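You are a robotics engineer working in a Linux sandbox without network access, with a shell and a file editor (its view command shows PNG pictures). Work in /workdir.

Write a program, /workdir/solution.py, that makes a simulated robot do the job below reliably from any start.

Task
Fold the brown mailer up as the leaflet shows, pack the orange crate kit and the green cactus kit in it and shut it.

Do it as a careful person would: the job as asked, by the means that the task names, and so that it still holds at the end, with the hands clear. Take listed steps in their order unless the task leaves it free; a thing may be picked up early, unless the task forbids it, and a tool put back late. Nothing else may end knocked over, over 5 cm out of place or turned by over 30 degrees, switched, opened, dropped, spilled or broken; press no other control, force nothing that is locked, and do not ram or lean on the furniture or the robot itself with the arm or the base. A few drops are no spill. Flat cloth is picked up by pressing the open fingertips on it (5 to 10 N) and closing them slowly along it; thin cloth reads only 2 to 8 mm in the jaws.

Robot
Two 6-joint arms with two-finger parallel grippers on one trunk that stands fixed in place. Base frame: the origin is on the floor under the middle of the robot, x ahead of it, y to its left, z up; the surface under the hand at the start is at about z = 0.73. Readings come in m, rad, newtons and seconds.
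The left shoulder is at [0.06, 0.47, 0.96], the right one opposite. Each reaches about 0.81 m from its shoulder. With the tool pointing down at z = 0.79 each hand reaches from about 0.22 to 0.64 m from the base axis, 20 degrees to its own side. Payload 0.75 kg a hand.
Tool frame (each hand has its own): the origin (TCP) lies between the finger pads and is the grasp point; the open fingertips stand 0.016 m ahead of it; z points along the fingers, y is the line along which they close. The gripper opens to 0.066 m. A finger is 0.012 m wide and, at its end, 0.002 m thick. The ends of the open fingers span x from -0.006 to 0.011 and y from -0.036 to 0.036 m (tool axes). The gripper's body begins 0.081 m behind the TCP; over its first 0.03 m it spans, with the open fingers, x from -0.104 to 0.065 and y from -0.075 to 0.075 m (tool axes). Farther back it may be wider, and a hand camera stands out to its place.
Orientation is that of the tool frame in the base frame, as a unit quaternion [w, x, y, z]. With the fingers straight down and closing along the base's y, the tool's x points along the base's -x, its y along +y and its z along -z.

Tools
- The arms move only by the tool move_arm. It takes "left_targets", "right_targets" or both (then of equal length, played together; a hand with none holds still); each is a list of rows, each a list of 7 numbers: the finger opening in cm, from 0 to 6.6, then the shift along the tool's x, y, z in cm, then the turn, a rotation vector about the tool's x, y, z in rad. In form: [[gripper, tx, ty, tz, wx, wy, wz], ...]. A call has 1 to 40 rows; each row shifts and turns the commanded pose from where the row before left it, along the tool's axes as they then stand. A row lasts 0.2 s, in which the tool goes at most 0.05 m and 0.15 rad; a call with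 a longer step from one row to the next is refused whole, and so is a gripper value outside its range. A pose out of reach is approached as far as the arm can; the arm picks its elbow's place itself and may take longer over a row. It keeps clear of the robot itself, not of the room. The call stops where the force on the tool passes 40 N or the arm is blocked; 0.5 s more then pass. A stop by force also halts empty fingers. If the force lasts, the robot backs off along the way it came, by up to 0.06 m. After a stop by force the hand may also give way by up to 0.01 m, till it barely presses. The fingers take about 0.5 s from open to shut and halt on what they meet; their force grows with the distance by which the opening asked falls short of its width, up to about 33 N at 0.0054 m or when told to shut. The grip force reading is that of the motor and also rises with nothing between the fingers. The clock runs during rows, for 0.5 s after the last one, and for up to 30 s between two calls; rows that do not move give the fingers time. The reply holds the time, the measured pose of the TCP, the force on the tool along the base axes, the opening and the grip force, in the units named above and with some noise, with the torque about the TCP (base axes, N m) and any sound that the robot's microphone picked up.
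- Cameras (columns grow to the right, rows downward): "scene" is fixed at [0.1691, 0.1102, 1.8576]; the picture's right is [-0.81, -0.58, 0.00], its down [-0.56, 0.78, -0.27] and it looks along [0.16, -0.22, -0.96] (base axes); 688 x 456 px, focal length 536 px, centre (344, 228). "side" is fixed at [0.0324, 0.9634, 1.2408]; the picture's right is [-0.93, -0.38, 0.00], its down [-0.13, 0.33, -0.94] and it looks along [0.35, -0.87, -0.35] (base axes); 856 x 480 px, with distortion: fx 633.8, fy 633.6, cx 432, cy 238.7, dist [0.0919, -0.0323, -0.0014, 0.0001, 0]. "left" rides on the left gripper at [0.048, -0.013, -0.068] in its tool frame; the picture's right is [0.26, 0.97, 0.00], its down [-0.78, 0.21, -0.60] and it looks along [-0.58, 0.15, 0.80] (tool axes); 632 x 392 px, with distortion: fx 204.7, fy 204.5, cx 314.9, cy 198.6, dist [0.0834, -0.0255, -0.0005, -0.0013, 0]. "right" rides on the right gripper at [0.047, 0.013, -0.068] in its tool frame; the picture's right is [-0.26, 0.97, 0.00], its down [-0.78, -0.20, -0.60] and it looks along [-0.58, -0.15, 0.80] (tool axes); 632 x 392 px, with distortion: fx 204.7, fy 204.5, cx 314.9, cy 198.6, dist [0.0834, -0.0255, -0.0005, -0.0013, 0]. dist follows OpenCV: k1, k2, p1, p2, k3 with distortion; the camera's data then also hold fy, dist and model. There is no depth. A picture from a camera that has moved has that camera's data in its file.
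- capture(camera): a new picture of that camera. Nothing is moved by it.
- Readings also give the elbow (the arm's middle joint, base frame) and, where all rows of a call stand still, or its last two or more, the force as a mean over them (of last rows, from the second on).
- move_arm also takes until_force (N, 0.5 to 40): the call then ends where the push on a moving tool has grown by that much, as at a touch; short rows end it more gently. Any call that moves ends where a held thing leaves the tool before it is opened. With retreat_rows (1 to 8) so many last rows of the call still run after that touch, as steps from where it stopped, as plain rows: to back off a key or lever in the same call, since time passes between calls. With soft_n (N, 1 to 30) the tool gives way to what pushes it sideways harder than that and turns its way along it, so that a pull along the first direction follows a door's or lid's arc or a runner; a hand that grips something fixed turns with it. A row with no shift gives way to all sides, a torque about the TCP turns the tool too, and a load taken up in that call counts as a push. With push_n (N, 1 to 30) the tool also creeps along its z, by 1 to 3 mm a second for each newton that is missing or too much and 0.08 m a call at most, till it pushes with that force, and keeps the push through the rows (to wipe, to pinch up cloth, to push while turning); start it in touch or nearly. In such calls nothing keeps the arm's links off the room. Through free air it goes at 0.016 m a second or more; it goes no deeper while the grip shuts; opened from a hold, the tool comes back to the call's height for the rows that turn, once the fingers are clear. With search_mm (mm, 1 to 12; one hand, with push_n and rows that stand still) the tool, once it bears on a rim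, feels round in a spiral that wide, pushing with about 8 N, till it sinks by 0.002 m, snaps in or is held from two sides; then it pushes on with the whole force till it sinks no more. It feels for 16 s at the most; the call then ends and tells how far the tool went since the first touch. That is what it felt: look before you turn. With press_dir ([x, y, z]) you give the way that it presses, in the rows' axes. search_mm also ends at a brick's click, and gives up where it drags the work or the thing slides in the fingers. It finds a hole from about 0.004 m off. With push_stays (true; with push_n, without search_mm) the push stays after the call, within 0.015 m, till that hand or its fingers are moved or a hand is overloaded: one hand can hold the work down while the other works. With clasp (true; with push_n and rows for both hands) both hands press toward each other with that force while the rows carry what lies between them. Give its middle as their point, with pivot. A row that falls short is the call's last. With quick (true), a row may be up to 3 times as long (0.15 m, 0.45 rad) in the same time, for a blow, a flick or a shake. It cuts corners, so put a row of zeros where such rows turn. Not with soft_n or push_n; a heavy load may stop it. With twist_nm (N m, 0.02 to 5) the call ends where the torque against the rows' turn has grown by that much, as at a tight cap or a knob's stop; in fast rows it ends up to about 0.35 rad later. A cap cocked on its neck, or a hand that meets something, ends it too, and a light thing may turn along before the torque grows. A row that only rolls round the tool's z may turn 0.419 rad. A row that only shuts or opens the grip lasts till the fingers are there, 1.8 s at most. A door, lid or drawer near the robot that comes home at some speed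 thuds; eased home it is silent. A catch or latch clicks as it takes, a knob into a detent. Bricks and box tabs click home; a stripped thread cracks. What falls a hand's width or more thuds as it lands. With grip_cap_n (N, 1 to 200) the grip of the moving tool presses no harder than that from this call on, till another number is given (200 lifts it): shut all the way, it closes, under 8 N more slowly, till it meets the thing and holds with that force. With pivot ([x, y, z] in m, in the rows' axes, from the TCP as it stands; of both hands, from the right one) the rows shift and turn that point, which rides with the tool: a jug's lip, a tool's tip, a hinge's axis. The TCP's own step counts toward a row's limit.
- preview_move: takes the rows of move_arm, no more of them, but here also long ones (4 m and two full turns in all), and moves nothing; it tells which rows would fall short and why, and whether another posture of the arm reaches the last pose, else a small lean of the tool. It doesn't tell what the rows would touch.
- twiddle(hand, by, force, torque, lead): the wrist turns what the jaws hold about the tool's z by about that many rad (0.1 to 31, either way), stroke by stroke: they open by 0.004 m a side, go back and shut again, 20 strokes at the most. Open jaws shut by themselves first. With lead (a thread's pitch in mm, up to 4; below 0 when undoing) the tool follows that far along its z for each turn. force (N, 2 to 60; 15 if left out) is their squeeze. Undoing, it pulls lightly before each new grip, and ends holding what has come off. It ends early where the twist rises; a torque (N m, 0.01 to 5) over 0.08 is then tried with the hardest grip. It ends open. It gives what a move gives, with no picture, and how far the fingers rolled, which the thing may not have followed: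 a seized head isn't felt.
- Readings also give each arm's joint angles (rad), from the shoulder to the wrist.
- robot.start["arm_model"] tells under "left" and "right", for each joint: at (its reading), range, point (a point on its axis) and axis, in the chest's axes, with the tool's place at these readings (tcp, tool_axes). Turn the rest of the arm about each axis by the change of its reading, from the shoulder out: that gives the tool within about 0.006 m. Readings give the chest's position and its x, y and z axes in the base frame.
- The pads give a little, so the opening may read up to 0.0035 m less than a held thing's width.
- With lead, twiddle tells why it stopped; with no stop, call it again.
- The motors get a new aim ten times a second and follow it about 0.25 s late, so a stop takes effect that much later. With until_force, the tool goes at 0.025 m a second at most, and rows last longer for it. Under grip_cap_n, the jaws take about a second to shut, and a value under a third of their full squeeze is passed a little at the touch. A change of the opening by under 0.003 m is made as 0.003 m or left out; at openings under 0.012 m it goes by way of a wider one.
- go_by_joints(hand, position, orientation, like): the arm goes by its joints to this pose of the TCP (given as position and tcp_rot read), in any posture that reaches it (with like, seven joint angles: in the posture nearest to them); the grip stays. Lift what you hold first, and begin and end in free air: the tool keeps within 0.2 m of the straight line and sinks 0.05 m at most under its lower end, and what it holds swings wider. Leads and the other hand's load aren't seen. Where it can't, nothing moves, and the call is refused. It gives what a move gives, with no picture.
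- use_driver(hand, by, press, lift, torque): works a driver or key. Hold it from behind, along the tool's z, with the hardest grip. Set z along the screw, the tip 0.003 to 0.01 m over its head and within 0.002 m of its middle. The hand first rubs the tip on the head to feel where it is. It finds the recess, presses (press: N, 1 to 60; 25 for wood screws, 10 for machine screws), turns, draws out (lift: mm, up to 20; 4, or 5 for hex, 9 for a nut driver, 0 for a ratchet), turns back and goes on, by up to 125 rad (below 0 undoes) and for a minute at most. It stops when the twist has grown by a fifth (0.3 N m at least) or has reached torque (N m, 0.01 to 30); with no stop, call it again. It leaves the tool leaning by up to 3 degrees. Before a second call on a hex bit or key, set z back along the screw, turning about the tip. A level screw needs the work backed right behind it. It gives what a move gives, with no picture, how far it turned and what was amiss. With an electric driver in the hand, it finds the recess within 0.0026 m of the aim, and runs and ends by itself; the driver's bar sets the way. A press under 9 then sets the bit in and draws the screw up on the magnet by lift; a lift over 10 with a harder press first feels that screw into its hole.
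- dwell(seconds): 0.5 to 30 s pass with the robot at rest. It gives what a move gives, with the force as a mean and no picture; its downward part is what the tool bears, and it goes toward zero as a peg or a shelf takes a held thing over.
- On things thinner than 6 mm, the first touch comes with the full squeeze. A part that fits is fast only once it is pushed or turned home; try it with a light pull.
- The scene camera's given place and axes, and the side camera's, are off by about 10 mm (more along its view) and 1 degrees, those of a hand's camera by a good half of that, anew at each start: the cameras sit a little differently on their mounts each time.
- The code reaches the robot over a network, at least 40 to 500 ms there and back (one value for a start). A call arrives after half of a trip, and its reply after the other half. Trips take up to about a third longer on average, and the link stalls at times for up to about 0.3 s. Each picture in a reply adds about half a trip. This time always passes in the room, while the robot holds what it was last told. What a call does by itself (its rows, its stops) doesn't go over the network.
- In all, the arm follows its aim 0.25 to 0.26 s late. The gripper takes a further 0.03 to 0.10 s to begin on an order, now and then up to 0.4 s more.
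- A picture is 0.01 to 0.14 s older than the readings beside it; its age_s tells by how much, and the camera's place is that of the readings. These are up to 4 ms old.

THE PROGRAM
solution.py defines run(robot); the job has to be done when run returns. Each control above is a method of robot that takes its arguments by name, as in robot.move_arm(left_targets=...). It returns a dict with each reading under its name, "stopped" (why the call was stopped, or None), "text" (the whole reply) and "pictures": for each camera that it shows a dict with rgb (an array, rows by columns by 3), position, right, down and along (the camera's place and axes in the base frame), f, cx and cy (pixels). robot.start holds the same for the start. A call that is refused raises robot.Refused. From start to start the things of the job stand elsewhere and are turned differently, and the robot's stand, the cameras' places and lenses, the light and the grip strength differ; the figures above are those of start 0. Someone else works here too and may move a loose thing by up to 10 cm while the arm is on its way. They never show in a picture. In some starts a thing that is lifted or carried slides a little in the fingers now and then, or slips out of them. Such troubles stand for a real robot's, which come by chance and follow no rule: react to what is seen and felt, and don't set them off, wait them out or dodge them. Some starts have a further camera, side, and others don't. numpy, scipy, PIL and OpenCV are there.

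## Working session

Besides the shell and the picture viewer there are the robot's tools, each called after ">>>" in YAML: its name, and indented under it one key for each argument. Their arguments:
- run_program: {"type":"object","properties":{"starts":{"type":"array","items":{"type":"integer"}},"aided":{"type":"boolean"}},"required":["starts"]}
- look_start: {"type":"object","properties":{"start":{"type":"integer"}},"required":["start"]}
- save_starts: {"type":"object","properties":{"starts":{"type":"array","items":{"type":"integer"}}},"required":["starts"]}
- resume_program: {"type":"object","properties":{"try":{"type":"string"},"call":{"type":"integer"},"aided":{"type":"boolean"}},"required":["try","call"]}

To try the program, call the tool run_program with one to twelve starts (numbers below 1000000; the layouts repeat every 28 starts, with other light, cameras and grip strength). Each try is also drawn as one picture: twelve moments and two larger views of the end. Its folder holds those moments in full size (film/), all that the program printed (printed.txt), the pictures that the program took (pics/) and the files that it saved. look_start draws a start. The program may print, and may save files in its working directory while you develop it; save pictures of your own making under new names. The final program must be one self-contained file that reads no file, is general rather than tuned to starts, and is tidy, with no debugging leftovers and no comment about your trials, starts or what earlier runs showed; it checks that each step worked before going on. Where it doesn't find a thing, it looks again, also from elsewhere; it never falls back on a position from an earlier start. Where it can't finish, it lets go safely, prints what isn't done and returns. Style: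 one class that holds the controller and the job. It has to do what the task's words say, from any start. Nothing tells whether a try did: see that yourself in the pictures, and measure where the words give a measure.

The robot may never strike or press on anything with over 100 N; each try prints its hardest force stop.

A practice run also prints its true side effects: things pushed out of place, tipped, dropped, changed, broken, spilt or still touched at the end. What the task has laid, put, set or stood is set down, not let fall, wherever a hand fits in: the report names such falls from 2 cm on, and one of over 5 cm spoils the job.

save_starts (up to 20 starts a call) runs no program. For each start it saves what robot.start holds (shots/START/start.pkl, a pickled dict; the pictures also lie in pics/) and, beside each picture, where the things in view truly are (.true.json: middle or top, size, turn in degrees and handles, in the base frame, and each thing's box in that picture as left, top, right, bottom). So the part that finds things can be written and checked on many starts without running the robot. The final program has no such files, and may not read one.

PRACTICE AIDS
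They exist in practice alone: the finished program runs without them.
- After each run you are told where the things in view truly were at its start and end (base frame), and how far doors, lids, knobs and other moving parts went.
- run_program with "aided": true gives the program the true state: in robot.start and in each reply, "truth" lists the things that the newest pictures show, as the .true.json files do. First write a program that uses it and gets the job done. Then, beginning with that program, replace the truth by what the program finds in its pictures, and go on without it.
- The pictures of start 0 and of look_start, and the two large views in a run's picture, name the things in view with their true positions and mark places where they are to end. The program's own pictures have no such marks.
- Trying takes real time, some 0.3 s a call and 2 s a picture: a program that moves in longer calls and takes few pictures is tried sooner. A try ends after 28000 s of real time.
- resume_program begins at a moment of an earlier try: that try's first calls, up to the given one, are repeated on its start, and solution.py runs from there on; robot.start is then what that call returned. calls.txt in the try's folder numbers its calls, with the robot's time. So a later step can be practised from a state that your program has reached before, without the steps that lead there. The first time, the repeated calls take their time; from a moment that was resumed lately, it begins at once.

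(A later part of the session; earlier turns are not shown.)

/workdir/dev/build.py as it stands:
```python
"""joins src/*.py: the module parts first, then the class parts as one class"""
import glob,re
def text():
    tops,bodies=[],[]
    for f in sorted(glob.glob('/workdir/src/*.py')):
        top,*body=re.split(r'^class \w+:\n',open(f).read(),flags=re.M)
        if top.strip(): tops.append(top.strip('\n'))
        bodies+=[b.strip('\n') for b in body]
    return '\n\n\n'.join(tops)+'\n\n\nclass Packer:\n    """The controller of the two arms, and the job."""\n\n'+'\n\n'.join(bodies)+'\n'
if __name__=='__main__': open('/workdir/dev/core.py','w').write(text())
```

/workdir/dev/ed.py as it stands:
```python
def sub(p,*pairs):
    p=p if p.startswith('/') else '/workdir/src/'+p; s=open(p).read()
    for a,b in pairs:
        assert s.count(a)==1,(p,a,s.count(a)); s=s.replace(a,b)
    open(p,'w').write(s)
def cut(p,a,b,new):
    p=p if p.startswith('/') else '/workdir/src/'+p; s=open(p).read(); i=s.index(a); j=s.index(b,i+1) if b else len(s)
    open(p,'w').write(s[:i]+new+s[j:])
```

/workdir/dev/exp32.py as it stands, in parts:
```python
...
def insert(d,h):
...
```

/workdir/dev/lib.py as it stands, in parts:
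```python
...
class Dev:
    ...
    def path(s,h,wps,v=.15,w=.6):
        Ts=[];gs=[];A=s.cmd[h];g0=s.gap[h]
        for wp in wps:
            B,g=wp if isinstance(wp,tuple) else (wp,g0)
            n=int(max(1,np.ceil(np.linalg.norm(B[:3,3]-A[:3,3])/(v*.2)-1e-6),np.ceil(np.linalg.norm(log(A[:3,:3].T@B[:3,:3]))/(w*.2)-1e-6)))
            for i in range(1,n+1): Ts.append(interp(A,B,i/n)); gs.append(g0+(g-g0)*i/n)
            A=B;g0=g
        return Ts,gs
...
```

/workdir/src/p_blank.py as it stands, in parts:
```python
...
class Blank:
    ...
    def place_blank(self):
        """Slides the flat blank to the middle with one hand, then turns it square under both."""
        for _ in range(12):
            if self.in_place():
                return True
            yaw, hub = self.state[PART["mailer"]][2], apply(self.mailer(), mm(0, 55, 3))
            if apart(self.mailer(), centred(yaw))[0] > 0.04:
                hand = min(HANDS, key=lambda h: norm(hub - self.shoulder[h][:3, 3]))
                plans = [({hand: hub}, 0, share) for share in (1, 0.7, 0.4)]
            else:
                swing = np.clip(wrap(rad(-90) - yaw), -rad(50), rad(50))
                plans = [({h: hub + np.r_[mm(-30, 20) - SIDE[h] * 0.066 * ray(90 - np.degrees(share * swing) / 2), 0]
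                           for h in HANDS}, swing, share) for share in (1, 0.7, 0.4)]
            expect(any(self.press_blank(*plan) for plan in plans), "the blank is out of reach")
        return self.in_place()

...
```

```bash
cd /workdir && (python3 dev/dry.py 0,4,6,8,9,10,11,12,13,14,15,16 0 4 > tmp/d1.txt 2>&1 &  python3 dev/dry.py 17,18,19,20,21,22,23,24,25,26,27 0 4 > tmp/d2.txt 2>&1; wait); cat tmp/d1.txt tmp/d2.txt | sed -E 's/ [lr].f[+-]\/[a-z]+=[-0-9]+//g' | awk '(NF>4) || /Error|Stop|pulled|mishap/' | grep -vE "^== [0-9]+: [0124] " | cut -c1-150
```

```text
   pulled green [512.  -7.] -> [470.  -13.3] slopes [60, 66, 72, 74]
23 park:1388>move:21 l 54 l.d405/plate=7
== 0: 3 lay the blank square 21s
18 park:1388>move:21 l 54 l.d405/plate=10
== 4: 3 lay the blank square 20s
18 park:1388>move:21 l 50 l.d405/plate=6
== 6: 3 lay the blank square 19s
== 8: 3 lay the blank square 18s
15 rake:1422>move:21 l 10 left SING q5=0.16..0.75 
16 rake:1424>move:21 l 4 left SING q5=0.19..0.31 
17 rake:1425>move:21 l 13 left SING q5=0.25..0.74 
   pulled orange [650. 110.] -> [607.7 106.3] slopes [46, 48, 60, 66]
   pulled orange [607.7 106.3] -> [565.3 102.6] slopes [60, 64, 72, 74]
28 park:1388>move:21 l 49 l.d405/plate=8
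== 9: 3 lay the blank square 20s
18 park:1388>move:21 l 51 l.d405/plate=7
21 press_blank:1272>move:21 lr 25 HANDS 20 cmd 20 
23 try_move:1169>move:21 lr 10 HANDS 14 cmd 27 
24 lift:1085>move:21 lr 5 HANDS 14 cmd 14 
25 press_blank:1272>move:21 lr 3 HANDS 15 cmd 15 
27 try_move:1169>move:21 lr 10 HANDS 16 cmd 12 
28 lift:1085>move:21 lr 5 HANDS 16 cmd 16 
== 10: 3 lay the blank square 19s
27 try_move:1169>move:21 lr 8 HANDS 15 cmd 28 
28 lift:1085>move:21 lr 5 HANDS 15 cmd 15 
29 press_blank:1272>move:21 lr 3 HANDS 12 cmd 12 
31 try_move:1169>move:21 lr 11 HANDS 15 cmd 20 
32 lift:1085>move:21 lr 5 HANDS 15 cmd 15 
== 11: 3 lay the blank square 34s
   pulled orange [557.   4.] -> [514.7  -0.1] slopes [58, 58, 64, 70]
   pulled orange [514.7  -0.1] -> [472.4  -4.1] slopes [60, 64, 70, 74]
28 park:1388>move:21 l 54 l.d405/plate=7
== 12: 3 lay the blank square 20s
27 try_move:1169>move:21 lr 11 HANDS 14 cmd 20 
28 lift:1085>move:21 lr 5 HANDS 14 cmd 14 
== 13: 3 lay the blank square 28s
   pulled orange [599.  53.] -> [556.7  49.3] slopes [56, 56, 64, 70]
   pulled orange [556.7  49.3] -> [514.3  45.6] slopes [62, 68, 74, 74]
28 park:1388>move:21 l 54 l.d405/plate=8
== 14: 3 lay the blank square 19s
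   pulled orange [605. 122.] -> [562.5 120.1] slopes [60, 68, 74, 74]
23 park:1388>move:21 l 50 l.d405/plate=8
== 15: 3 lay the blank square 18s
   pulled orange [556. 156.] -> [515.4 168.4] slopes [72, 74, 74, 74]
== 16: 3 lay the blank square 18s
25 press_blank:1272>move:21 lr 11 HANDS 14 cmd 14 
26 try_move:1169>move:21 lr 6 HANDS 14 cmd 14 
27 try_move:1169>move:21 lr 9 HANDS 14 cmd 27 
== 17: 3 lay the blank square 25s
== 18: 3 lay the blank square 19s
== 19: 3 lay the blank square 18s
18 park:1388>move:21 l 52 l.d405/plate=7
== 20: 3 lay the blank square 11s
== 21: 3 lay the blank square 10s
== 22: 3 lay the blank square 19s
== 23: 3 lay the blank square 12s
   pulled orange [634. 146.] -> [602.4 174.4] slopes [62, 66, 74, 74]
== 24: 3 lay the blank square 20s
34 try_move:1169>move:21 lr 11 HANDS 15 cmd 20 
35 lift:1085>move:21 lr 5 HANDS 15 cmd 15 
== 25: 3 lay the blank square 29s
== 26: 3 lay the blank square 20s
== 27: 3 lay the blank square 20s
```

```bash
cd /workdir && python3 - <<'E'
import sys; sys.path.insert(0,'dev')
from ed import *
sub('p_blank.py',("SIDE[h] * 0.066","SIDE[h] * 0.072"))
E
python3 dev/build.py; (python3 dev/dry.py 10,11,1 3 3 > tmp/d1.txt 2>&1 &  python3 dev/dry.py 21 3 18 > tmp/d2.txt 2>&1; wait); cat tmp/d1.txt tmp/d2.txt | sed -E 's/ [lr].f[+-]\/[a-z]+=[-0-9]+//g' | awk '(NF>4) || /Error|Stop|pulled|mishap/' | cut -c1-150
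```

```text
== 10: 3 lay the blank square 15s
== 11: 3 lay the blank square 31s
== 1: 3 lay the blank square 23s
== 21: 3 lay the blank square 7s
== 21: 4 calibrate the arms 16s
== 21: 5 lift the lid 43s
== 21: 6 lift the front wall 28s
51 fold_back:1550>move:21 r 19 r.rail/rw=-0 r.rail/rbe=4
52 fold_back:1551>move:21 r 8 r.rail/rw=-0
== 21: 7 fold the back wall 23s
57 hold:1078>move:21 r 2 r.d405/rw=5
58 hold:1081>move:21 r 6 r.d405/rw=8
60 fold_front:1581>move:21 l 16 HANDS 9 cmd 29
61 fold_front:1582>move:21 l 2 HANDS 9 cmd 23 
62 fold_front:1584>move:21 l 11 HANDS 9 cmd 24 
64 lift:1085>move:21 r 4 r.d405/rw=8
== 21: 8 fold the front wall 22s
87 fold_ear:1635>move:21 r 4 r.rail/plate=8
92 fold_ear:1639>move:21 r 3 r.rail/rbe=4
== 21: 9 fold the right ears 55s
115 fold_ear:1639>move:21 l 3 l.rail/lbe=3
== 21: 10 fold the left ears 39s
155 roll_over:1764>move:21 r 12 HANDS 8 cmd 15 r.d405/lid=8
156 roll_over:1764>move:21 r 5 HANDS 4 cmd 12
159 rock:1782>move:21 r 5 HANDS 3 cmd 11
160 rock:1784>move:21 r 1 HANDS 9 cmd 17
161 rock:1786>move:21 r 1 HANDS 20 cmd 26 
164 rock:1782>move:21 r 5 HANDS 3 cmd 11
165 rock:1784>move:21 r 1 HANDS 9 cmd 17
166 rock:1786>move:21 r 1 HANDS 20 cmd 26 
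169 rock:1782>move:21 r 5 HANDS 3 cmd 11
170 rock:1784>move:21 r 1 HANDS 9 cmd 17
171 rock:1786>move:21 r 1 HANDS 20 cmd 26 
174 rock:1782>move:21 r 5 HANDS 3 cmd 11
175 rock:1784>move:21 r 1 HANDS 9 cmd 17
176 rock:1786>move:21 r 1 HANDS 20 cmd 26 
179 rock:1782>move:21 r 5 HANDS 3 cmd 11
180 rock:1784>move:21 r 1 HANDS 9 cmd 17
181 rock:1786>move:21 r 1 HANDS 20 cmd 26 
184 rock:1782>move:21 r 5 HANDS 3 cmd 11
185 rock:1784>move:21 r 1 HANDS 9 cmd 17
186 rock:1786>move:21 r 1 HANDS 20 cmd 26 
187 fold_side:1842>move:21 r 4 HANDS 20 cmd 26 
== 21: 11 fold the right side wall 121s
204 hold:1081>move:21 r 6 r.rail/lid=5 r.rail/rw=7
208 pry:1140>move:21 lr 4 r.rail/lid=5 r.rail/rw=7
209 pry:1142>move:21 lr 7 r.rail/lid=5 r.rail/rw=7
210 pry:1144>move:21 lr 4 r.rail/lid=5 r.rail/rw=7
216 curl_side:1686>move:21 l 12 l.d405/lw=5
217 curl_side:1689>move:21 l 3 l.d405/lw=6
223 roll_over:1764>move:21 l 12 HANDS 10 cmd 26 l.d405/lid=8
224 roll_over:1764>move:21 l 5 HANDS 9 cmd 21
227 rock:1782>move:21 l 5 HANDS 10 cmd 17
228 rock:1784>move:21 l 1 HANDS 11 cmd 24
229 rock:1786>move:21 l 1 HANDS 18 cmd 36 
232 rock:1782>move:21 l 5 HANDS 10 cmd 17
233 rock:1784>move:21 l 1 HANDS 11 cmd 24
234 rock:1786>move:21 l 1 HANDS 18 cmd 36 
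237 rock:1782>move:21 l 5 HANDS 10 cmd 17
238 rock:1784>move:21 l 1 HANDS 11 cmd 24
239 rock:1786>move:21 l 1 HANDS 18 cmd 36 
242 rock:1782>move:21 l 5 HANDS 10 cmd 17
243 rock:1784>move:21 l 1 HANDS 11 cmd 24
244 rock:1786>move:21 l 1 HANDS 18 cmd 36 
247 rock:1782>move:21 l 5 HANDS 10 cmd 17
248 rock:1784>move:21 l 1 HANDS 11 cmd 24
249 rock:1786>move:21 l 1 HANDS 18 cmd 36 
252 rock:1782>move:21 l 5 HANDS 10 cmd 17
253 rock:1784>move:21 l 1 HANDS 11 cmd 24
254 rock:1786>move:21 l 1 HANDS 18 cmd 36 
259 lift:1085>move:21 r 7 HANDS 17 cmd 17 r.rail/lid=5 r.rail/rw=7
265 carry:1795>move:21 l 3 l.d405/lid=-0 l.d405/tuck=2 l.d405/lw=-0
== 21: 12 fold the left side wall 95s
== 21: 13 pack the orange kit 38s
== 21: 14 pack the green kit 22s
== 21: 15 fold the left wing 31s
== 21: 16 bend the tuck flap 27s
== 21: 17 fold the right wing 25s
== 21: 18 shut the lid 21s
```

```bash
cd /workdir && grep "^==" runs/110_start161/log.txt; free -m; du -sh runs; df -h . | tail -1; ls runs/110_start161 | head -5; ls runs/110_start161 | wc -l
```

```text
== 0 find the mailer (call 1, 1s, real 1s cpu 0s)
== 1 calibrate the arms (call 4, 7s, real 10s cpu 2s)
== 2 move the kits aside (call 24, 30s, real 58s cpu 5s)
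== 3 lay the blank square (call 40, 57s, real 101s cpu 8s)
== 4 calibrate the arms (call 61, 84s, real 151s cpu 17s)
== 5 lift the lid (call 100, 131s, real 223s cpu 25s)
== 6 lift the front wall (call 143, 192s, real 355s cpu 39s)
== 7 fold the back wall (call 164, 236s, real 436s cpu 43s)
== 8 fold the front wall (call 180, 266s, real 489s cpu 48s)
== 9 fold the right ears (call 208, 309s, real 593s cpu 58s)
== 10 fold the left ears (call 260, 384s, real 776s cpu 74s)
== 11 fold the right side wall (call 296, 434s, real 901s cpu 83s)
== 12 fold the left side wall (call 428, 608s, real 1353s cpu 104s)
               total        used        free      shared  buff/cache   available
Mem:            3984         345        3472          13         400        3639
Swap:              0           0           0
3.0G	runs
/dev/vda        252G  4.7G   77G   6% /
calls.txt
ck_00_1.1.pkl
ck_01_25.6.pkl
ck_01_7.1.pkl
ck_02_30.0.pkl
264
```

>>> run_program:
  starts: [168,173,175,177,178,179,180,189,192,195]
  aided: true

```text
start 168: the program ran to its end; ended at 354 s after 237 calls; force stops 0; side effects: none; picture: runs/111_start168/film.png
truly, at the start (base frame, m): brown mailer middle [0.333, -0.262, 0.731], turned -72.0 degrees; orange crate kit middle [0.326, 0.1, 0.738], turned 3.0 degrees; brown mailer inside top [0.337, -0.261, 0.733], turned -72.0 degrees; green cactus kit middle [0.512, -0.007, 0.739], turned -73.0 degrees; brown mailer right outer wall middle [0.37, -0.376, 0.731], turned to -0.0 degrees (shut 90.0, open 0.0); brown mailer right wall top middle [0.381, -0.409, 0.731], turned to 0.0 degrees (shut 90.0, open 0.0); brown mailer right back ear middle [0.45, -0.34, 0.731], turned to 0.0 degrees (shut 90.0, open 0.0); brown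 mailer right front ear middle [0.285, -0.393, 0.731], turned to -0.0 degrees (shut 90.0, open 0.0); brown mailer right inner wall middle [0.391, -0.442, 0.731], turned to 0.0 degrees (shut 90.0, open 0.0); brown mailer back wall middle [0.417, -0.235, 0.731], turned to -0.0 degrees (shut 90.0, open 0.0); brown mailer front wall middle [0.25, -0.289, 0.731], turned to 0.0 degrees (shut 90.0, open 0.0); brown mailer right lid wing middle [0.531, -0.304, 0.731], turned to 0.0 degrees (shut 90.0, open 0.0); brown mailer lid middle [0.499, -0.208, 0.731], turned to -0.0 degrees (shut 90.0, open 0.0); brown mailer left inner wall middle [0.275, -0.082, 0.731], turned to 0.0 degrees (shut 90.0, open 0.0); brown mailer left outer wall middle [0.297, -0.148, 0.731], turned to -0.0 degrees (shut 90.0, open 0.0); brown mailer left back ear middle [0.382, -0.131, 0.731], turned to 0.0 degrees (shut 90.0, open 0.0)
truly, at the end (base frame, m): brown mailer middle [0.392, -0.054, 0.732], turned -91.0 degrees; orange crate kit middle [0.343, 0.28, 0.738], turned 44.0 degrees; brown mailer inside top [0.396, -0.054, 0.733], turned -91.0 degrees; green cactus kit middle [0.344, 0.4, 0.739], turned 44.0 degrees; brown mailer right inner wall middle [0.389, -0.243, 0.732], turned to -0.1 degrees (shut 90.0, open 0.0); brown mailer left inner wall middle [0.394, 0.135, 0.732], turned to -0.1 degrees (shut 90.0, open 0.0); brown mailer left wall top middle [0.394, 0.101, 0.732], turned to -0.0 degrees (shut 90.0, open 0.0); brown mailer right wall top middle [0.39, -0.209, 0.732], turned to -0.1 degrees (shut 90.0, open 0.0); pink-potted cactus middle [0.43, 0.215, 0.753], turned -81.0 degrees; brown mailer left outer wall middle [0.393, 0.066, 0.732], turned to 0.1 degrees (shut 90.0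, open 0.0); brown mailer right outer wall middle [0.39, -0.174, 0.732], turned to 0.1 degrees (shut 90.0, open 0.0); brown mailer left front ear middle [0.309, 0.057, 0.744], turned to 0.8 degrees (shut 90.0, open 0.0); brown mailer left back ear middle [0.475, 0.055, 0.748], turned to 0.2 degrees (shut 90.0, open 0.0); brown mailer right back ear middle [0.472, -0.165, 0.748], turned to 0.1 degrees (shut 90.0, open 0.0); brown mailer right front ear middle [0.306, -0.163, 0.744], turned to 0.3 degrees (shut 90.0, open 0.0); brown mailer right lid wing middle [0.537, -0.148, 0.811], turned to 51.0 degrees (shut 90.0, open 0.0)
truly, parts that move: brown mailer right outer wall turns from 90 (shut) to 0 (open) degrees: -0 at the start, -0 to 0.7 on the way, 0.1 at the end; brown mailer right wall top turns from 90 (shut) to 0 (open) degrees: 0 at the start, -0.1 to 0 on the way, -0.1 at the end; brown mailer right back ear turns from 90 (shut) to 0 (open) degrees: 0 at the start, 0 to 0.1 on the way, 0.1 at the end; brown mailer right front ear turns from 90 (shut) to 0 (open) degrees: -0 at the start, -0 to 0.3 on the way, 0.3 at the end; brown mailer right inner wall turns from 90 (shut) to 0 (open) degrees: 0 at the start, -0.1 to 0 on the way, -0.1 at the end; brown mailer back wall turns from 90 (shut) to 0 (open) degrees: -0 at the start, -0.1 to 83.5 on the way, 33 at the end; brown mailer front wall turns from 90 (shut) to 0 (open) degrees: 0 at the start, 0 to 52.8 on the way, 23.4 at the end; brown mailer right lid wing turns from 90 (shut) to 0 (open) degrees: 0 at the start, 0 to 90.5 on the way, 51 at the end

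start 173: the program ran to its end; ended at 803 s after 548 calls; force stops 7, the hardest at 49 N; side effects: none; picture: runs/111_start173/film.png
truly, at the start (base frame, m): brown mailer middle [0.316, -0.049, 0.731], turned -127.0 degrees; orange crate kit middle [0.605, 0.172, 0.738], turned -48.0 degrees; brown mailer inside top [0.319, -0.052, 0.733], turned -127.0 degrees; green cactus kit middle [0.594, 0.057, 0.739], turned -159.0 degrees; brown mailer right back ear middle [0.319, -0.189, 0.731], turned to 0.0 degrees (shut 90.0, open 0.0); brown mailer back wall middle [0.386, -0.102, 0.731], turned to -0.0 degrees (shut 90.0, open 0.0); brown mailer right outer wall middle [0.243, -0.145, 0.731], turned to -0.0 degrees (shut 90.0, open 0.0); brown mailer right wall top middle [0.222, -0.173, 0.731], turned to 0.0 degrees (shut 90.0, open 0.0); brown mailer right lid wing middle [0.395, -0.235, 0.731], turned to 0.0 degrees (shut 90.0, open 0.0); brown mailer left front ear middle [0.313, 0.091, 0.731], turned to -0.0 degrees (shut 90.0, open 0.0); brown mailer lid middle [0.455, -0.154, 0.731], turned to -0.0 degrees (shut 90.0, open 0.0); brown mailer right inner wall middle [0.202, -0.2, 0.731], turned to 0.0 degrees (shut 90.0, open 0.0); brown mailer left wall top middle [0.409, 0.074, 0.731], turned to 0.0 degrees (shut 90.0, open 0.0); brown mailer left outer wall middle [0.388, 0.047, 0.731], turned to -0.0 degrees (shut 90.0, open 0.0); brown mailer left inner wall middle [0.43, 0.102, 0.731], turned to 0.0 degrees (shut 90.0, open 0.0); brown mailer right front ear middle [0.18, -0.085, 0.731], turned to -0.0 degrees (shut 90.0, open 0.0)
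truly, at the end (base frame, m): brown mailer middle [0.392, -0.026, 0.731], turned -100.0 degrees; orange crate kit middle [0.338, 0.29, 0.738], turned 46.0 degrees; brown mailer inside top [0.396, -0.026, 0.733], turned -100.0 degrees; green cactus kit middle [0.342, 0.41, 0.739], turned 46.0 degrees; brown mailer right inner wall middle [0.361, -0.21, 0.743], turned to 18.5 degrees (shut 90.0, open 0.0); brown mailer right lid wing middle [0.494, -0.145, 0.831], turned to -2.3 degrees (shut 90.0, open 0.0); brown mailer left lid wing middle [0.527, 0.053, 0.831], turned to 0.3 degrees (shut 90.0, open 0.0); brown mailer right wall top middle [0.366, -0.178, 0.732], turned to 1.4 degrees (shut 90.0, open 0.0); brown mailer right front ear middle [0.34, -0.105, 0.766], turned to 85.2 degrees (shut 90.0, open 0.0); brown mailer left inner wall middle [0.423, 0.161, 0.732], turned to -0.1 degrees (shut 90.0, open 0.0); brown mailer right back ear middle [0.427, -0.121, 0.77], turned to 81.4 degrees (shut 90.0, open 0.0); brown mailer left front ear middle [0.369, 0.067, 0.766], turned to 84.7 degrees (shut 90.0, open 0.0); brown mailer left wall top middle [0.418, 0.127, 0.732], turned to -0.1 degrees (shut 90.0, open 0.0); brown mailer left back ear middle [0.456, 0.053, 0.77], turned to 82.2 degrees (shut 90.0, open 0.0); brown mailer right outer wall middle [0.372, -0.144, 0.732], turned to 0.7 degrees (shut 90.0, open 0.0); brown mailer left outer wall middle [0.412, 0.093, 0.732], turned to 0.1 degrees (shut 90.0, open 0.0)
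truly, parts that move: brown mailer right back ear turns from 90 (shut) to 0 (open) degrees: 0 at the start, -1.6 to 160.6 on the way, 81.4 at the end; brown mailer back wall turns from 90 (shut) to 0 (open) degrees: -0 at the start, -0 to 135.3 on the way, 60 at the end; brown mailer right outer wall turns from 90 (shut) to 0 (open) degrees: -0 at the start, -0 to 0.8 on the way, 0.7 at the end; brown mailer right wall top turns from 90 (shut) to 0 (open) degrees: 0 at the start, -0.1 to 15.1 on the way, 1.4 at the end; brown mailer right lid wing turns from 90 (shut) to 0 (open) degrees: 0 at the start, -2.5 to 89.8 on the way, -2.3 at the end; brown mailer left front ear turns from 90 (shut) to 0 (open) degrees: -0 at the start, -74.4 to 167 on the way, 84.7 at the end; brown mailer lid turns from 90 (shut) to 0 (open) degrees: -0 at the start, -18.4 to 2 on the way, -5.2 at the end; brown mailer right inner wall turns from 90 (shut) to 0 (open) degrees: 0 at the start, -0.1 to 26.6 on the way, 18.5 at the end

start 175: the program ran to its end; ended at 862 s after 507 calls; force stops 3, the hardest at 56 N; side effects: none; picture: runs/111_start175/film.png
truly, at the start (base frame, m): brown mailer middle [0.302, -0.139, 0.731], turned -97.0 degrees; orange crate kit middle [0.367, 0.167, 0.738], turned -19.0 degrees; brown mailer inside top [0.306, -0.14, 0.733], turned -97.0 degrees; green cactus kit middle [0.649, 0.199, 0.739], turned -144.0 degrees; brown mailer back wall middle [0.389, -0.15, 0.731], turned to -0.0 degrees (shut 90.0, open 0.0); brown mailer right back ear middle [0.374, -0.259, 0.731], turned to 0.0 degrees (shut 90.0, open 0.0); brown mailer lid middle [0.475, -0.161, 0.731], turned to -0.0 degrees (shut 90.0, open 0.0);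 plant shelf board middle [0.425, 0.674, 0.734], turned -89.0 degrees; brown mailer right lid wing middle [0.462, -0.261, 0.731], turned to 0.0 degrees (shut 90.0, open 0.0); brown mailer right outer wall middle [0.287, -0.258, 0.731], turned to -0.0 degrees (shut 90.0, open 0.0); brown mailer left back ear middle [0.401, -0.041, 0.731], turned to 0.0 degrees (shut 90.0, open 0.0); brown mailer left lid wing middle [0.488, -0.062, 0.731], turned to 0.0 degrees (shut 90.0, open 0.0); brown mailer right wall top middle [0.282, -0.293, 0.731], turned to 0.0 degrees (shut 90.0, open 0.0); plant shelf board middle [0.486, 0.674, 0.734], turned -91.0 degrees; brown mailer left outer wall middle [0.317, -0.02, 0.731], turned to -0.0 degrees (shut 90.0, open 0.0); brown mailer front wall middle [0.215, -0.128, 0.731], turned to 0.0 degrees (shut 90.0, open 0.0)
truly, at the end (base frame, m): brown mailer middle [0.393, -0.023, 0.731], turned -94.0 degrees; orange crate kit middle [0.346, 0.294, 0.738], turned 44.0 degrees; brown mailer inside top [0.397, -0.023, 0.733], turned -94.0 degrees; green cactus kit middle [0.347, 0.405, 0.739], turned -135.0 degrees; brown mailer right inner wall middle [0.384, -0.146, 0.799], turned to 40.6 degrees (shut 90.0, open 0.0); brown mailer right wall top middle [0.383, -0.163, 0.77], turned to 51.3 degrees (shut 90.0, open 0.0); brown mailer left lid wing middle [0.503, 0.07, 0.84], turned to 0.2 degrees (shut 90.0, open 0.0); brown mailer right lid wing middle [0.49, -0.13, 0.84], turned to -2.5 degrees (shut 90.0, open 0.0); brown mailer left front ear middle [0.36, 0.069, 0.766], turned to 78.2 degrees (shut 90.0, open 0.0); brown mailer right outer wall middle [0.385, -0.137, 0.749], turned to 34.1 degrees (shut 90.0, open 0.0); brown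 mailer left inner wall middle [0.407, 0.166, 0.732], turned to 0.1 degrees (shut 90.0, open 0.0); brown mailer left back ear middle [0.443, 0.061, 0.769], turned to 83.7 degrees (shut 90.0, open 0.0); brown mailer left wall top middle [0.404, 0.131, 0.732], turned to 0.2 degrees (shut 90.0, open 0.0); brown mailer right back ear middle [0.431, -0.117, 0.768], turned to 74.9 degrees (shut 90.0, open 0.0); brown mailer right front ear middle [0.348, -0.108, 0.766], turned to 83.9 degrees (shut 90.0, open 0.0); brown mailer left outer wall middle [0.402, 0.097, 0.732], turned to 0.0 degrees (shut 90.0, open 0.0)
truly, parts that move: brown mailer back wall turns from 90 (shut) to 0 (open) degrees: -0 at the start, -0.1 to 135.1 on the way, 69 at the end; brown mailer right back ear turns from 90 (shut) to 0 (open) degrees: 0 at the start, -1.4 to 162.2 on the way, 74.9 at the end; brown mailer lid turns from 90 (shut) to 0 (open) degrees: -0 at the start, -17.8 to 8.5 on the way, -4.8 at the end; brown mailer right lid wing turns from 90 (shut) to 0 (open) degrees: 0 at the start, -2.9 to 90.4 on the way, -2.5 at the end; brown mailer right outer wall turns from 90 (shut) to 0 (open) degrees: -0 at the start, -0 to 90.6 on the way, 34.1 at the end; brown mailer left back ear turns from 90 (shut) to 0 (open) degrees: 0 at the start, -1.4 to 164 on the way, 83.7 at the end; brown mailer left lid wing turns from 90 (shut) to 0 (open) degrees: 0 at the start, 0 to 0.3 on the way, 0.2 at the end; brown mailer right wall top turns from 90 (shut) to 0 (open) degrees: 0 at the start, -1 to 93.2 on the way, 51.3 at the end

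start 177: the program ran to its end; ended at 140 s after 104 calls; force stops 0; side effects: none; picture: runs/111_start177/film.png
truly, at the start (base frame, m): brown mailer middle [0.367, -0.152, 0.731], turned -125.0 degrees; orange crate kit middle [0.65, 0.11, 0.738], turned 100.0 degrees; brown mailer inside top [0.371, -0.155, 0.733], turned -125.0 degrees; green cactus kit middle [0.534, 0.092, 0.739], turned -5.0 degrees; brown mailer right back ear middle [0.374, -0.292, 0.731], turned to 0.0 degrees (shut 90.0, open 0.0); brown mailer right lid wing middle [0.452, -0.335, 0.731], turned to 0.0 degrees (shut 90.0, open 0.0); brown mailer back wall middle [0.439, -0.203, 0.731], turned to -0.0 degrees (shut 90.0, open 0.0); brown mailer lid middle [0.51, -0.253, 0.731], turned to -0.0 degrees (shut 90.0, open 0.0); brown mailer right outer wall middle [0.298, -0.25, 0.731], turned to -0.0 degrees (shut 90.0, open 0.0); brown mailer right wall top middle [0.278, -0.279, 0.731], turned to 0.0 degrees (shut 90.0, open 0.0); brown mailer right inner wall middle [0.258, -0.306, 0.731], turned to 0.0 degrees (shut 90.0, open 0.0); plant shelf board middle [0.475, 0.624, 0.734], turned -89.0 degrees; brown mailer tuck flap middle [0.577, -0.301, 0.731], turned to -0.0 degrees (shut 90.0, open 0.0); brown mailer right front ear middle [0.233, -0.192, 0.731], turned to -0.0 degrees (shut 90.0, open 0.0); brown mailer left back ear middle [0.502, -0.113, 0.731], turned to 0.0 degrees (shut 90.0, open 0.0); brown mailer left lid wing middle [0.568, -0.172, 0.731], turned to 0.0 degrees (shut 90.0, open 0.0)
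truly, at the end (base frame, m): brown mailer middle [0.367, -0.152, 0.731], turned -125.0 degrees; orange crate kit middle [0.65, 0.11, 0.738], turned 100.0 degrees; brown mailer inside top [0.371, -0.155, 0.733], turned -125.0 degrees; green cactus kit middle [0.347, 0.298, 0.739], turned 45.0 degrees; brown mailer right outer wall middle [0.298, -0.25, 0.731], turned to -0.0 degrees (shut 90.0, open 0.0); brown mailer right wall top middle [0.278, -0.279, 0.731], turned to 0.0 degrees (shut 90.0, open 0.0); brown mailer right back ear middle [0.374, -0.292, 0.731], turned to 0.0 degrees (shut 90.0, open 0.0); brown mailer right inner wall middle [0.258, -0.306, 0.731], turned to 0.0 degrees (shut 90.0, open 0.0); brown mailer right front ear middle [0.233, -0.192, 0.731], turned to -0.0 degrees (shut 90.0, open 0.0); brown mailer back wall middle [0.439, -0.203, 0.731], turned to -0.0 degrees (shut 90.0, open 0.0); brown mailer front wall middle [0.296, -0.102, 0.731], turned to 0.0 degrees (shut 90.0, open 0.0); brown mailer right lid wing middle [0.452, -0.335, 0.731], turned to 0.0 degrees (shut 90.0, open 0.0); brown mailer left front ear middle [0.36, -0.012, 0.731], turned to -0.0 degrees (shut 90.0, open 0.0); pink-potted cactus middle [0.48, 0.265, 0.753], turned -81.0 degrees; brown mailer lid middle [0.51, -0.253, 0.731], turned to -0.0 degrees (shut 90.0, open 0.0); brown mailer left inner wall middle [0.477, 0.002, 0.731], turned to 0.0 degrees (shut 90.0, open 0.0)
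truly, parts that move: brown mailer right back ear turns from 90 (shut) to 0 (open) degrees: 0 at the start, 0 to 0 on the way, 0 at the end; brown mailer right lid wing turns from 90 (shut) to 0 (open) degrees: 0 at the start, 0 to 0 on the way, 0 at the end; brown mailer back wall turns from 90 (shut) to 0 (open) degrees: -0 at the start, -0 to -0 on the way, -0 at the end; brown mailer lid turns from 90 (shut) to 0 (open) degrees: -0 at the start, -0 to -0 on the way, -0 at the end; brown mailer right outer wall turns from 90 (shut) to 0 (open) degrees: -0 at the start, -0 to -0 on the way, -0 at the end; brown mailer right wall top turns from 90 (shut) to 0 (open) degrees: 0 at the start, 0 to 0 on the way, 0 at the end; brown mailer right inner wall turns from 90 (shut) to 0 (open) degrees: 0 at the start, 0 to 0 on the way, 0 at the end; brown mailer tuck flap turns from 90 (shut) to 0 (open) degrees: -0 at the start, -0 to -0 on the way, -0 at the end

start 178: the program ran to its end; ended at 915 s after 584 calls; force stops 2, the hardest at 59 N; side effects: none; picture: runs/111_start178/film.png
truly, at the start (base frame, m): brown mailer middle [0.407, 0.025, 0.731], turned 167.0 degrees; orange crate kit middle [0.638, 0.202, 0.738], turned -45.0 degrees; brown mailer inside top [0.406, 0.022, 0.733], turned 167.0 degrees; green cactus kit middle [0.456, 0.216, 0.739], turned 117.0 degrees; pink-potted cactus middle [0.48, 0.315, 0.753], turned -81.0 degrees; red-potted cactus middle [0.48, 0.375, 0.745], turned -90.0 degrees; blue-potted cactus middle [0.54, 0.315, 0.745], turned -63.0 degrees; yellow-potted cactus middle [0.54, 0.375, 0.747], turned -72.0 degrees; brown mailer back wall middle [0.388, -0.061, 0.731], turned to -0.0 degrees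 (shut 90.0, open 0.0); brown mailer right back ear middle [0.281, -0.035, 0.731], turned to 0.0 degrees (shut 90.0, open 0.0); white-potted cactus middle [0.6, 0.315, 0.749], turned -45.0 degrees; black-potted cactus middle [0.6, 0.375, 0.753], turned -54.0 degrees; brown mailer right outer wall middle [0.29, 0.052, 0.731], turned to -0.0 degrees (shut 90.0, open 0.0); brown mailer lid middle [0.369, -0.145, 0.731], turned to -0.0 degrees (shut 90.0, open 0.0); brown mailer right lid wing middle [0.271, -0.123, 0.731], turned to 0.0 degrees (shut 90.0, open 0.0); brown mailer right wall top middle [0.256, 0.059, 0.731], turned to -0.0 degrees (shut 90.0, open 0.0)
truly, at the end (base frame, m): brown mailer middle [0.396, -0.017, 0.731], turned -96.0 degrees; orange crate kit middle [0.342, 0.412, 0.738], turned 46.0 degrees; brown mailer inside top [0.4, -0.017, 0.733], turned -96.0 degrees; green cactus kit middle [0.348, 0.298, 0.739], turned 45.0 degrees; brown mailer right inner wall middle [0.385, -0.127, 0.798], turned to 53.1 degrees (shut 90.0, open 0.0); brown mailer right wall top middle [0.382, -0.152, 0.776], turned to 50.2 degrees (shut 90.0, open 0.0); brown mailer left lid wing middle [0.508, 0.073, 0.84], turned to 0.5 degrees (shut 90.0, open 0.0); brown mailer right lid wing middle [0.489, -0.127, 0.84], turned to -2.1 degrees (shut 90.0, open 0.0); brown mailer right outer wall middle [0.384, -0.129, 0.752], turned to 40.8 degrees (shut 90.0, open 0.0); brown mailer left front ear middle [0.368, 0.077, 0.765], turned to 76.3 degrees (shut 90.0, open 0.0); brown mailer left inner wall middle [0.414, 0.171, 0.732], turned to 0.2 degrees (shut 90.0, open 0.0); brown mailer right back ear middle [0.431, -0.116, 0.768], turned to 66.2 degrees (shut 90.0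, open 0.0); brown mailer left back ear middle [0.447, 0.066, 0.768], turned to 83.8 degrees (shut 90.0, open 0.0); brown mailer right front ear middle [0.351, -0.1, 0.765], turned to 86.2 degrees (shut 90.0, open 0.0); brown mailer left wall top middle [0.411, 0.137, 0.732], turned to 0.3 degrees (shut 90.0, open 0.0); brown mailer left outer wall middle [0.407, 0.102, 0.732], turned to 0.1 degrees (shut 90.0, open 0.0)
truly, parts that move: brown mailer back wall turns from 90 (shut) to 0 (open) degrees: -0 at the start, -0.1 to 136.3 on the way, 70 at the end; brown mailer right back ear turns from 90 (shut) to 0 (open) degrees: 0 at the start, -3.2 to 161 on the way, 66.2 at the end; brown mailer right outer wall turns from 90 (shut) to 0 (open) degrees: -0 at the start, -0 to 90.4 on the way, 40.8 at the end; brown mailer lid turns from 90 (shut) to 0 (open) degrees: -0 at the start, -20.5 to 3.7 on the way, -6.9 at the end; brown mailer right lid wing turns from 90 (shut) to 0 (open) degrees: 0 at the start, -2.4 to 90.2 on the way, -2.1 at the end; brown mailer right wall top turns from 90 (shut) to 0 (open) degrees: -0 at the start, -1.5 to 92 on the way, 50.2 at the end; brown mailer right front ear turns from 90 (shut) to 0 (open) degrees: -0 at the start, -76.6 to 168.4 on the way, 86.2 at the end; brown mailer tuck flap turns from 90 (shut) to 0 (open) degrees: -0 at the start, -0 to 0.3 on the way, 0.2 at the end

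start 179: the program ran to its end; ended at 653 s after 366 calls; force stops 0; side effects: none; picture: runs/111_start179/film.png
truly, at the start (base frame, m): brown mailer middle [0.493, -0.17, 0.731], turned 138.0 degrees; orange crate kit middle [0.341, 0.092, 0.738], turned 165.0 degrees; brown mailer inside top [0.491, -0.173, 0.733], turned 138.0 degrees; green cactus kit middle [0.567, 0.124, 0.739], turned -72.0 degrees; brown mailer right back ear middle [0.354, -0.161, 0.731], turned to 0.0 degrees (shut 90.0, open 0.0); brown mailer right lid wing middle [0.302, -0.233, 0.731], turned to 0.0 degrees (shut 90.0, open 0.0); brown mailer back wall middle [0.434, -0.236, 0.731], turned to -0.0 degrees (shut 90.0, open 0.0); brown mailer right outer wall middle [0.404, -0.09, 0.731], turned to -0.0 degrees (shut 90.0, open 0.0); brown mailer lid middle [0.376, -0.3, 0.731], turned to -0.0 degrees (shut 90.0, open 0.0); brown mailer right wall top middle [0.379, -0.067, 0.731], turned to 0.0 degrees (shut 90.0, open 0.0); brown mailer right inner wall middle [0.353, -0.044, 0.731], turned to 0.0 degrees (shut 90.0, open 0.0); pink-potted cactus middle [0.48, 0.215, 0.753], turned -81.0 degrees; brown mailer right front ear middle [0.47, -0.032, 0.731], turned to -0.0 degrees (shut 90.0, open 0.0); brown mailer tuck flap middle [0.321, -0.361, 0.731], turned to -0.0 degrees (shut 90.0, open 0.0); brown mailer left back ear middle [0.517, -0.309, 0.731], turned to 0.0 degrees (shut 90.0, open 0.0); red-potted cactus middle [0.48, 0.275, 0.745], turned -90.0 degrees
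truly, at the end (base frame, m): brown mailer middle [0.396, -0.045, 0.731], turned -100.0 degrees; orange crate kit middle [0.344, 0.289, 0.738], turned 45.0 degrees; brown mailer inside top [0.4, -0.046, 0.733], turned -100.0 degrees; green cactus kit middle [0.346, 0.407, 0.739], turned 45.0 degrees; brown mailer left inner wall middle [0.429, 0.141, 0.732], turned to -0.1 degrees (shut 90.0, open 0.0); brown mailer right inner wall middle [0.364, -0.232, 0.732], turned to -0.1 degrees (shut 90.0, open 0.0); brown mailer left wall top middle [0.423, 0.107, 0.732], turned to -0.0 degrees (shut 90.0, open 0.0); brown mailer left lid wing middle [0.532, 0.033, 0.831], turned to 0.7 degrees (shut 90.0, open 0.0); brown mailer right lid wing middle [0.499, -0.165, 0.83], turned to -2.8 degrees (shut 90.0, open 0.0); brown mailer right wall top middle [0.37, -0.198, 0.732], turned to -0.1 degrees (shut 90.0, open 0.0); pink-potted cactus middle [0.48, 0.215, 0.753], turned -81.0 degrees; brown mailer left front ear middle [0.34, 0.071, 0.759], turned to -37.3 degrees (shut 90.0, open 0.0); brown mailer right back ear middle [0.432, -0.14, 0.77], turned to 85.4 degrees (shut 90.0, open 0.0); brown mailer right front ear middle [0.304, -0.136, 0.759], turned to -37.3 degrees (shut 90.0, open 0.0); brown mailer left outer wall middle [0.417, 0.073, 0.732], turned to 0.0 degrees (shut 90.0, open 0.0); brown mailer left back ear middle [0.486, 0.051, 0.757], turned to -0.1 degrees (shut 90.0, open 0.0)
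truly, parts that move: brown mailer right back ear turns from 90 (shut) to 0 (open) degrees: 0 at the start, -0.2 to 164.8 on the way, 85.4 at the end; brown mailer right lid wing turns from 90 (shut) to 0 (open) degrees: 0 at the start, -2.9 to 90.6 on the way, -2.8 at the end; brown mailer back wall turns from 90 (shut) to 0 (open) degrees: -0 at the start, -0.1 to 134.1 on the way, 58.8 at the end; brown mailer right outer wall turns from 90 (shut) to 0 (open) degrees: -0 at the start, -0 to 0.6 on the way, 0.1 at the end; brown mailer lid turns from 90 (shut) to 0 (open) degrees: -0 at the start, -16.9 to 7.5 on the way, -3.3 at the end; brown mailer right wall top turns from 90 (shut) to 0 (open) degrees: 0 at the start, -0.1 to 0 on the way, -0.1 at the end; brown mailer right inner wall turns from 90 (shut) to 0 (open) degrees: 0 at the start, -0.1 to 0 on the way, -0.1 at the end; brown mailer right front ear turns from 90 (shut) to 0 (open) degrees: -0 at the start, -74.2 to 0.4 on the way, -37.3 at the end

start 180: the program ran to its end; ended at 984 s after 522 calls; force stops 2, the hardest at 59 N; side effects: none; picture: runs/111_start180/film.png
truly, at the start (base frame, m): brown mailer middle [0.329, -0.184, 0.731], turned -94.0 degrees; orange crate kit middle [0.557, 0.004, 0.738], turned -79.0 degrees; brown mailer inside top [0.333, -0.185, 0.733], turned -94.0 degrees; green cactus kit middle [0.549, 0.121, 0.739], turned -7.0 degrees; brown mailer right back ear middle [0.407, -0.301, 0.731], turned to 0.0 degrees (shut 90.0, open 0.0); brown mailer right wall top middle [0.317, -0.339, 0.731], turned to 0.0 degrees (shut 90.0, open 0.0); brown mailer right outer wall middle [0.32, -0.304, 0.731], turned to -0.0 degrees (shut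 90.0, open 0.0); brown mailer right inner wall middle [0.314, -0.373, 0.731], turned to 0.0 degrees (shut 90.0, open 0.0); brown mailer right lid wing middle [0.495, -0.298, 0.731], turned to 0.0 degrees (shut 90.0, open 0.0); brown mailer back wall middle [0.416, -0.191, 0.731], turned to -0.0 degrees (shut 90.0, open 0.0); brown mailer right front ear middle [0.234, -0.288, 0.731], turned to -0.0 degrees (shut 90.0, open 0.0); brown mailer lid middle [0.503, -0.198, 0.731], turned to -0.0 degrees (shut 90.0, open 0.0); brown mailer left inner wall middle [0.343, 0.004, 0.731], turned to 0.0 degrees (shut 90.0, open 0.0); brown mailer left wall top middle [0.34, -0.03, 0.731], turned to 0.0 degrees (shut 90.0, open 0.0); brown mailer front wall middle [0.241, -0.178, 0.731], turned to -0.0 degrees (shut 90.0, open 0.0); brown mailer left outer wall middle [0.338, -0.065, 0.731], turned to -0.0 degrees (shut 90.0, open 0.0)
truly, at the end (base frame, m): brown mailer middle [0.395, -0.021, 0.731], turned -96.0 degrees; orange crate kit middle [0.339, 0.407, 0.738], turned 45.0 degrees; brown mailer inside top [0.399, -0.021, 0.733], turned -96.0 degrees; green cactus kit middle [0.337, 0.295, 0.739], turned 46.0 degrees; brown mailer right inner wall middle [0.382, -0.137, 0.792], turned to 66.5 degrees (shut 90.0, open 0.0); brown mailer right wall top middle [0.379, -0.161, 0.771], turned to 43.1 degrees (shut 90.0, open 0.0); brown mailer left lid wing middle [0.504, 0.068, 0.842], turned to 0.1 degrees (shut 90.0, open 0.0); brown mailer right lid wing middle [0.483, -0.132, 0.841], turned to -3.4 degrees (shut 90.0, open 0.0); brown mailer right outer wall middle [0.382, -0.135, 0.749], turned to 34.5 degrees (shut 90.0, open 0.0); brown mailer left inner wall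 middle [0.416, 0.167, 0.732], turned to -0.0 degrees (shut 90.0, open 0.0); brown mailer left front ear middle [0.367, 0.069, 0.766], turned to 86.8 degrees (shut 90.0, open 0.0); brown mailer right front ear middle [0.348, -0.104, 0.766], turned to 82.4 degrees (shut 90.0, open 0.0); brown mailer right back ear middle [0.429, -0.119, 0.768], turned to 68.1 degrees (shut 90.0, open 0.0); brown mailer left back ear middle [0.447, 0.061, 0.768], turned to 84.1 degrees (shut 90.0, open 0.0); brown mailer left wall top middle [0.412, 0.133, 0.732], turned to -0.0 degrees (shut 90.0, open 0.0); brown mailer left outer wall middle [0.408, 0.098, 0.732], turned to 0.1 degrees (shut 90.0, open 0.0)
truly, parts that move: brown mailer right back ear turns from 90 (shut) to 0 (open) degrees: 0 at the start, -1.7 to 165.4 on the way, 68.1 at the end; brown mailer right wall top turns from 90 (shut) to 0 (open) degrees: 0 at the start, -0.1 to 88.5 on the way, 43.1 at the end; brown mailer right outer wall turns from 90 (shut) to 0 (open) degrees: -0 at the start, -0 to 90.4 on the way, 34.5 at the end; brown mailer right inner wall turns from 90 (shut) to 0 (open) degrees: 0 at the start, -0.1 to 117.1 on the way, 66.5 at the end; brown mailer right lid wing turns from 90 (shut) to 0 (open) degrees: 0 at the start, -3.5 to 90.8 on the way, -3.4 at the end; brown mailer back wall turns from 90 (shut) to 0 (open) degrees: -0 at the start, -0.2 to 135.3 on the way, 71.2 at the end; brown mailer right front ear turns from 90 (shut) to 0 (open) degrees: -0 at the start, -76.8 to 161.7 on the way, 82.4 at the end; brown mailer lid turns from 90 (shut) to 0 (open) degrees: -0 at the start, -17.5 to 9.2 on the way, -4.7 at the end

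start 189: the program ran to its end; ended at 1031 s after 516 calls; force stops 0; side effects: none; picture: runs/111_start189/film.png
truly, at the start (base frame, m): brown mailer middle [0.297, -0.045, 0.731], turned -93.0 degrees; orange crate kit middle [0.491, 0.193, 0.738], turned -96.0 degrees; brown mailer inside top [0.301, -0.046, 0.733], turned -93.0 degrees; green cactus kit middle [0.346, 0.296, 0.739], turned -103.0 degrees; brown mailer front wall middle [0.209, -0.04, 0.731], turned to 0.0 degrees (shut 90.0, open 0.0); brown mailer right outer wall middle [0.29, -0.165, 0.731], turned to -0.0 degrees (shut 90.0, open 0.0); brown mailer back wall middle [0.385, -0.051, 0.731], turned to -0.0 degrees (shut 90.0, open 0.0); pink-potted cactus middle [0.43, 0.365, 0.753], turned -81.0 degrees; brown mailer right front ear middle [0.204, -0.15, 0.731], turned to -0.0 degrees (shut 90.0, open 0.0); blue-potted cactus middle [0.49, 0.365, 0.745], turned -63.0 degrees; brown mailer right back ear middle [0.377, -0.16, 0.731], turned to 0.0 degrees (shut 90.0, open 0.0); brown mailer right wall top middle [0.288, -0.2, 0.731], turned to 0.0 degrees (shut 90.0, open 0.0); brown mailer left outer wall middle [0.304, 0.074, 0.731], turned to -0.0 degrees (shut 90.0, open 0.0); yellow-potted cactus middle [0.49, 0.425, 0.747], turned -72.0 degrees; red-potted cactus middle [0.43, 0.425, 0.745], turned -90.0 degrees; white-potted cactus middle [0.55, 0.365, 0.749], turned -45.0 degrees
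truly, at the end (base frame, m): brown mailer middle [0.365, -0.012, 0.731], turned -90.0 degrees; orange crate kit middle [0.347, 0.415, 0.738], turned 46.0 degrees; brown mailer inside top [0.369, -0.013, 0.733], turned -90.0 degrees; green cactus kit middle [0.346, 0.296, 0.739], turned -103.0 degrees; brown mailer left lid wing middle [0.43, 0.087, 0.849], turned to 0.1 degrees (shut 90.0, open 0.0); brown mailer right lid wing middle [0.43, -0.113, 0.849], turned to -3.9 degrees (shut 90.0, open 0.0); brown mailer left wall top middle [0.366, 0.073, 0.795], turned to 80.4 degrees (shut 90.0, open 0.0); brown mailer right wall top middle [0.365, -0.098, 0.794], turned to 93.3 degrees (shut 90.0, open 0.0); brown mailer left outer wall middle [0.366, 0.076, 0.763], turned to 89.6 degrees (shut 90.0, open 0.0); brown mailer left inner wall middle [0.366, 0.069, 0.765], turned to 98.9 degrees (shut 90.0, open 0.0); brown mailer left front ear middle [0.334, 0.073, 0.762], turned to 89.5 degrees (shut 90.0, open 0.0); brown mailer right outer wall middle [0.365, -0.101, 0.763], turned to 89.6 degrees (shut 90.0, open 0.0); brown mailer left back ear middle [0.398, 0.072, 0.762], turned to 89.5 degrees (shut 90.0, open 0.0); brown mailer right front ear middle [0.333, -0.097, 0.762], turned to 89.5 degrees (shut 90.0, open 0.0); brown mailer right inner wall middle [0.365, -0.094, 0.763], turned to 86.0 degrees (shut 90.0, open 0.0); brown mailer right back ear middle [0.397, -0.098, 0.762], turned to 89.5 degrees (shut 90.0, open 0.0)
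truly, parts that move: brown mailer front wall turns from 90 (shut) to 0 (open) degrees: 0 at the start, 0 to 160.1 on the way, 89.4 at the end; brown mailer right outer wall turns from 90 (shut) to 0 (open) degrees: -0 at the start, -0 to 90.4 on the way, 89.6 at the end; brown mailer back wall turns from 90 (shut) to 0 (open) degrees: -0 at the start, -0.1 to 135.5 on the way, 89.4 at the end; brown mailer right front ear turns from 90 (shut) to 0 (open) degrees: -0 at the start, -74.6 to 161 on the way, 89.5 at the end; brown mailer right back ear turns from 90 (shut) to 0 (open) degrees: 0 at the start, -1.9 to 164.9 on the way, 89.5 at the end; brown mailer right wall top turns from 90 (shut) to 0 (open) degrees: 0 at the start, -0.1 to 94.3 on the way, 93.3 at the end; brown mailer left outer wall turns from 90 (shut) to 0 (open) degrees: -0 at the start, -0 to 90.4 on the way, 89.6 at the end; brown mailer right inner wall turns from 90 (shut) to 0 (open) degrees: 0 at the start, -0.1 to 112.4 on the way, 86 at the end

start 192: the program ran to its end; ended at 451 s after 266 calls; force stops 1, the hardest at 40 N; side effects: none; picture: runs/111_start192/film.png
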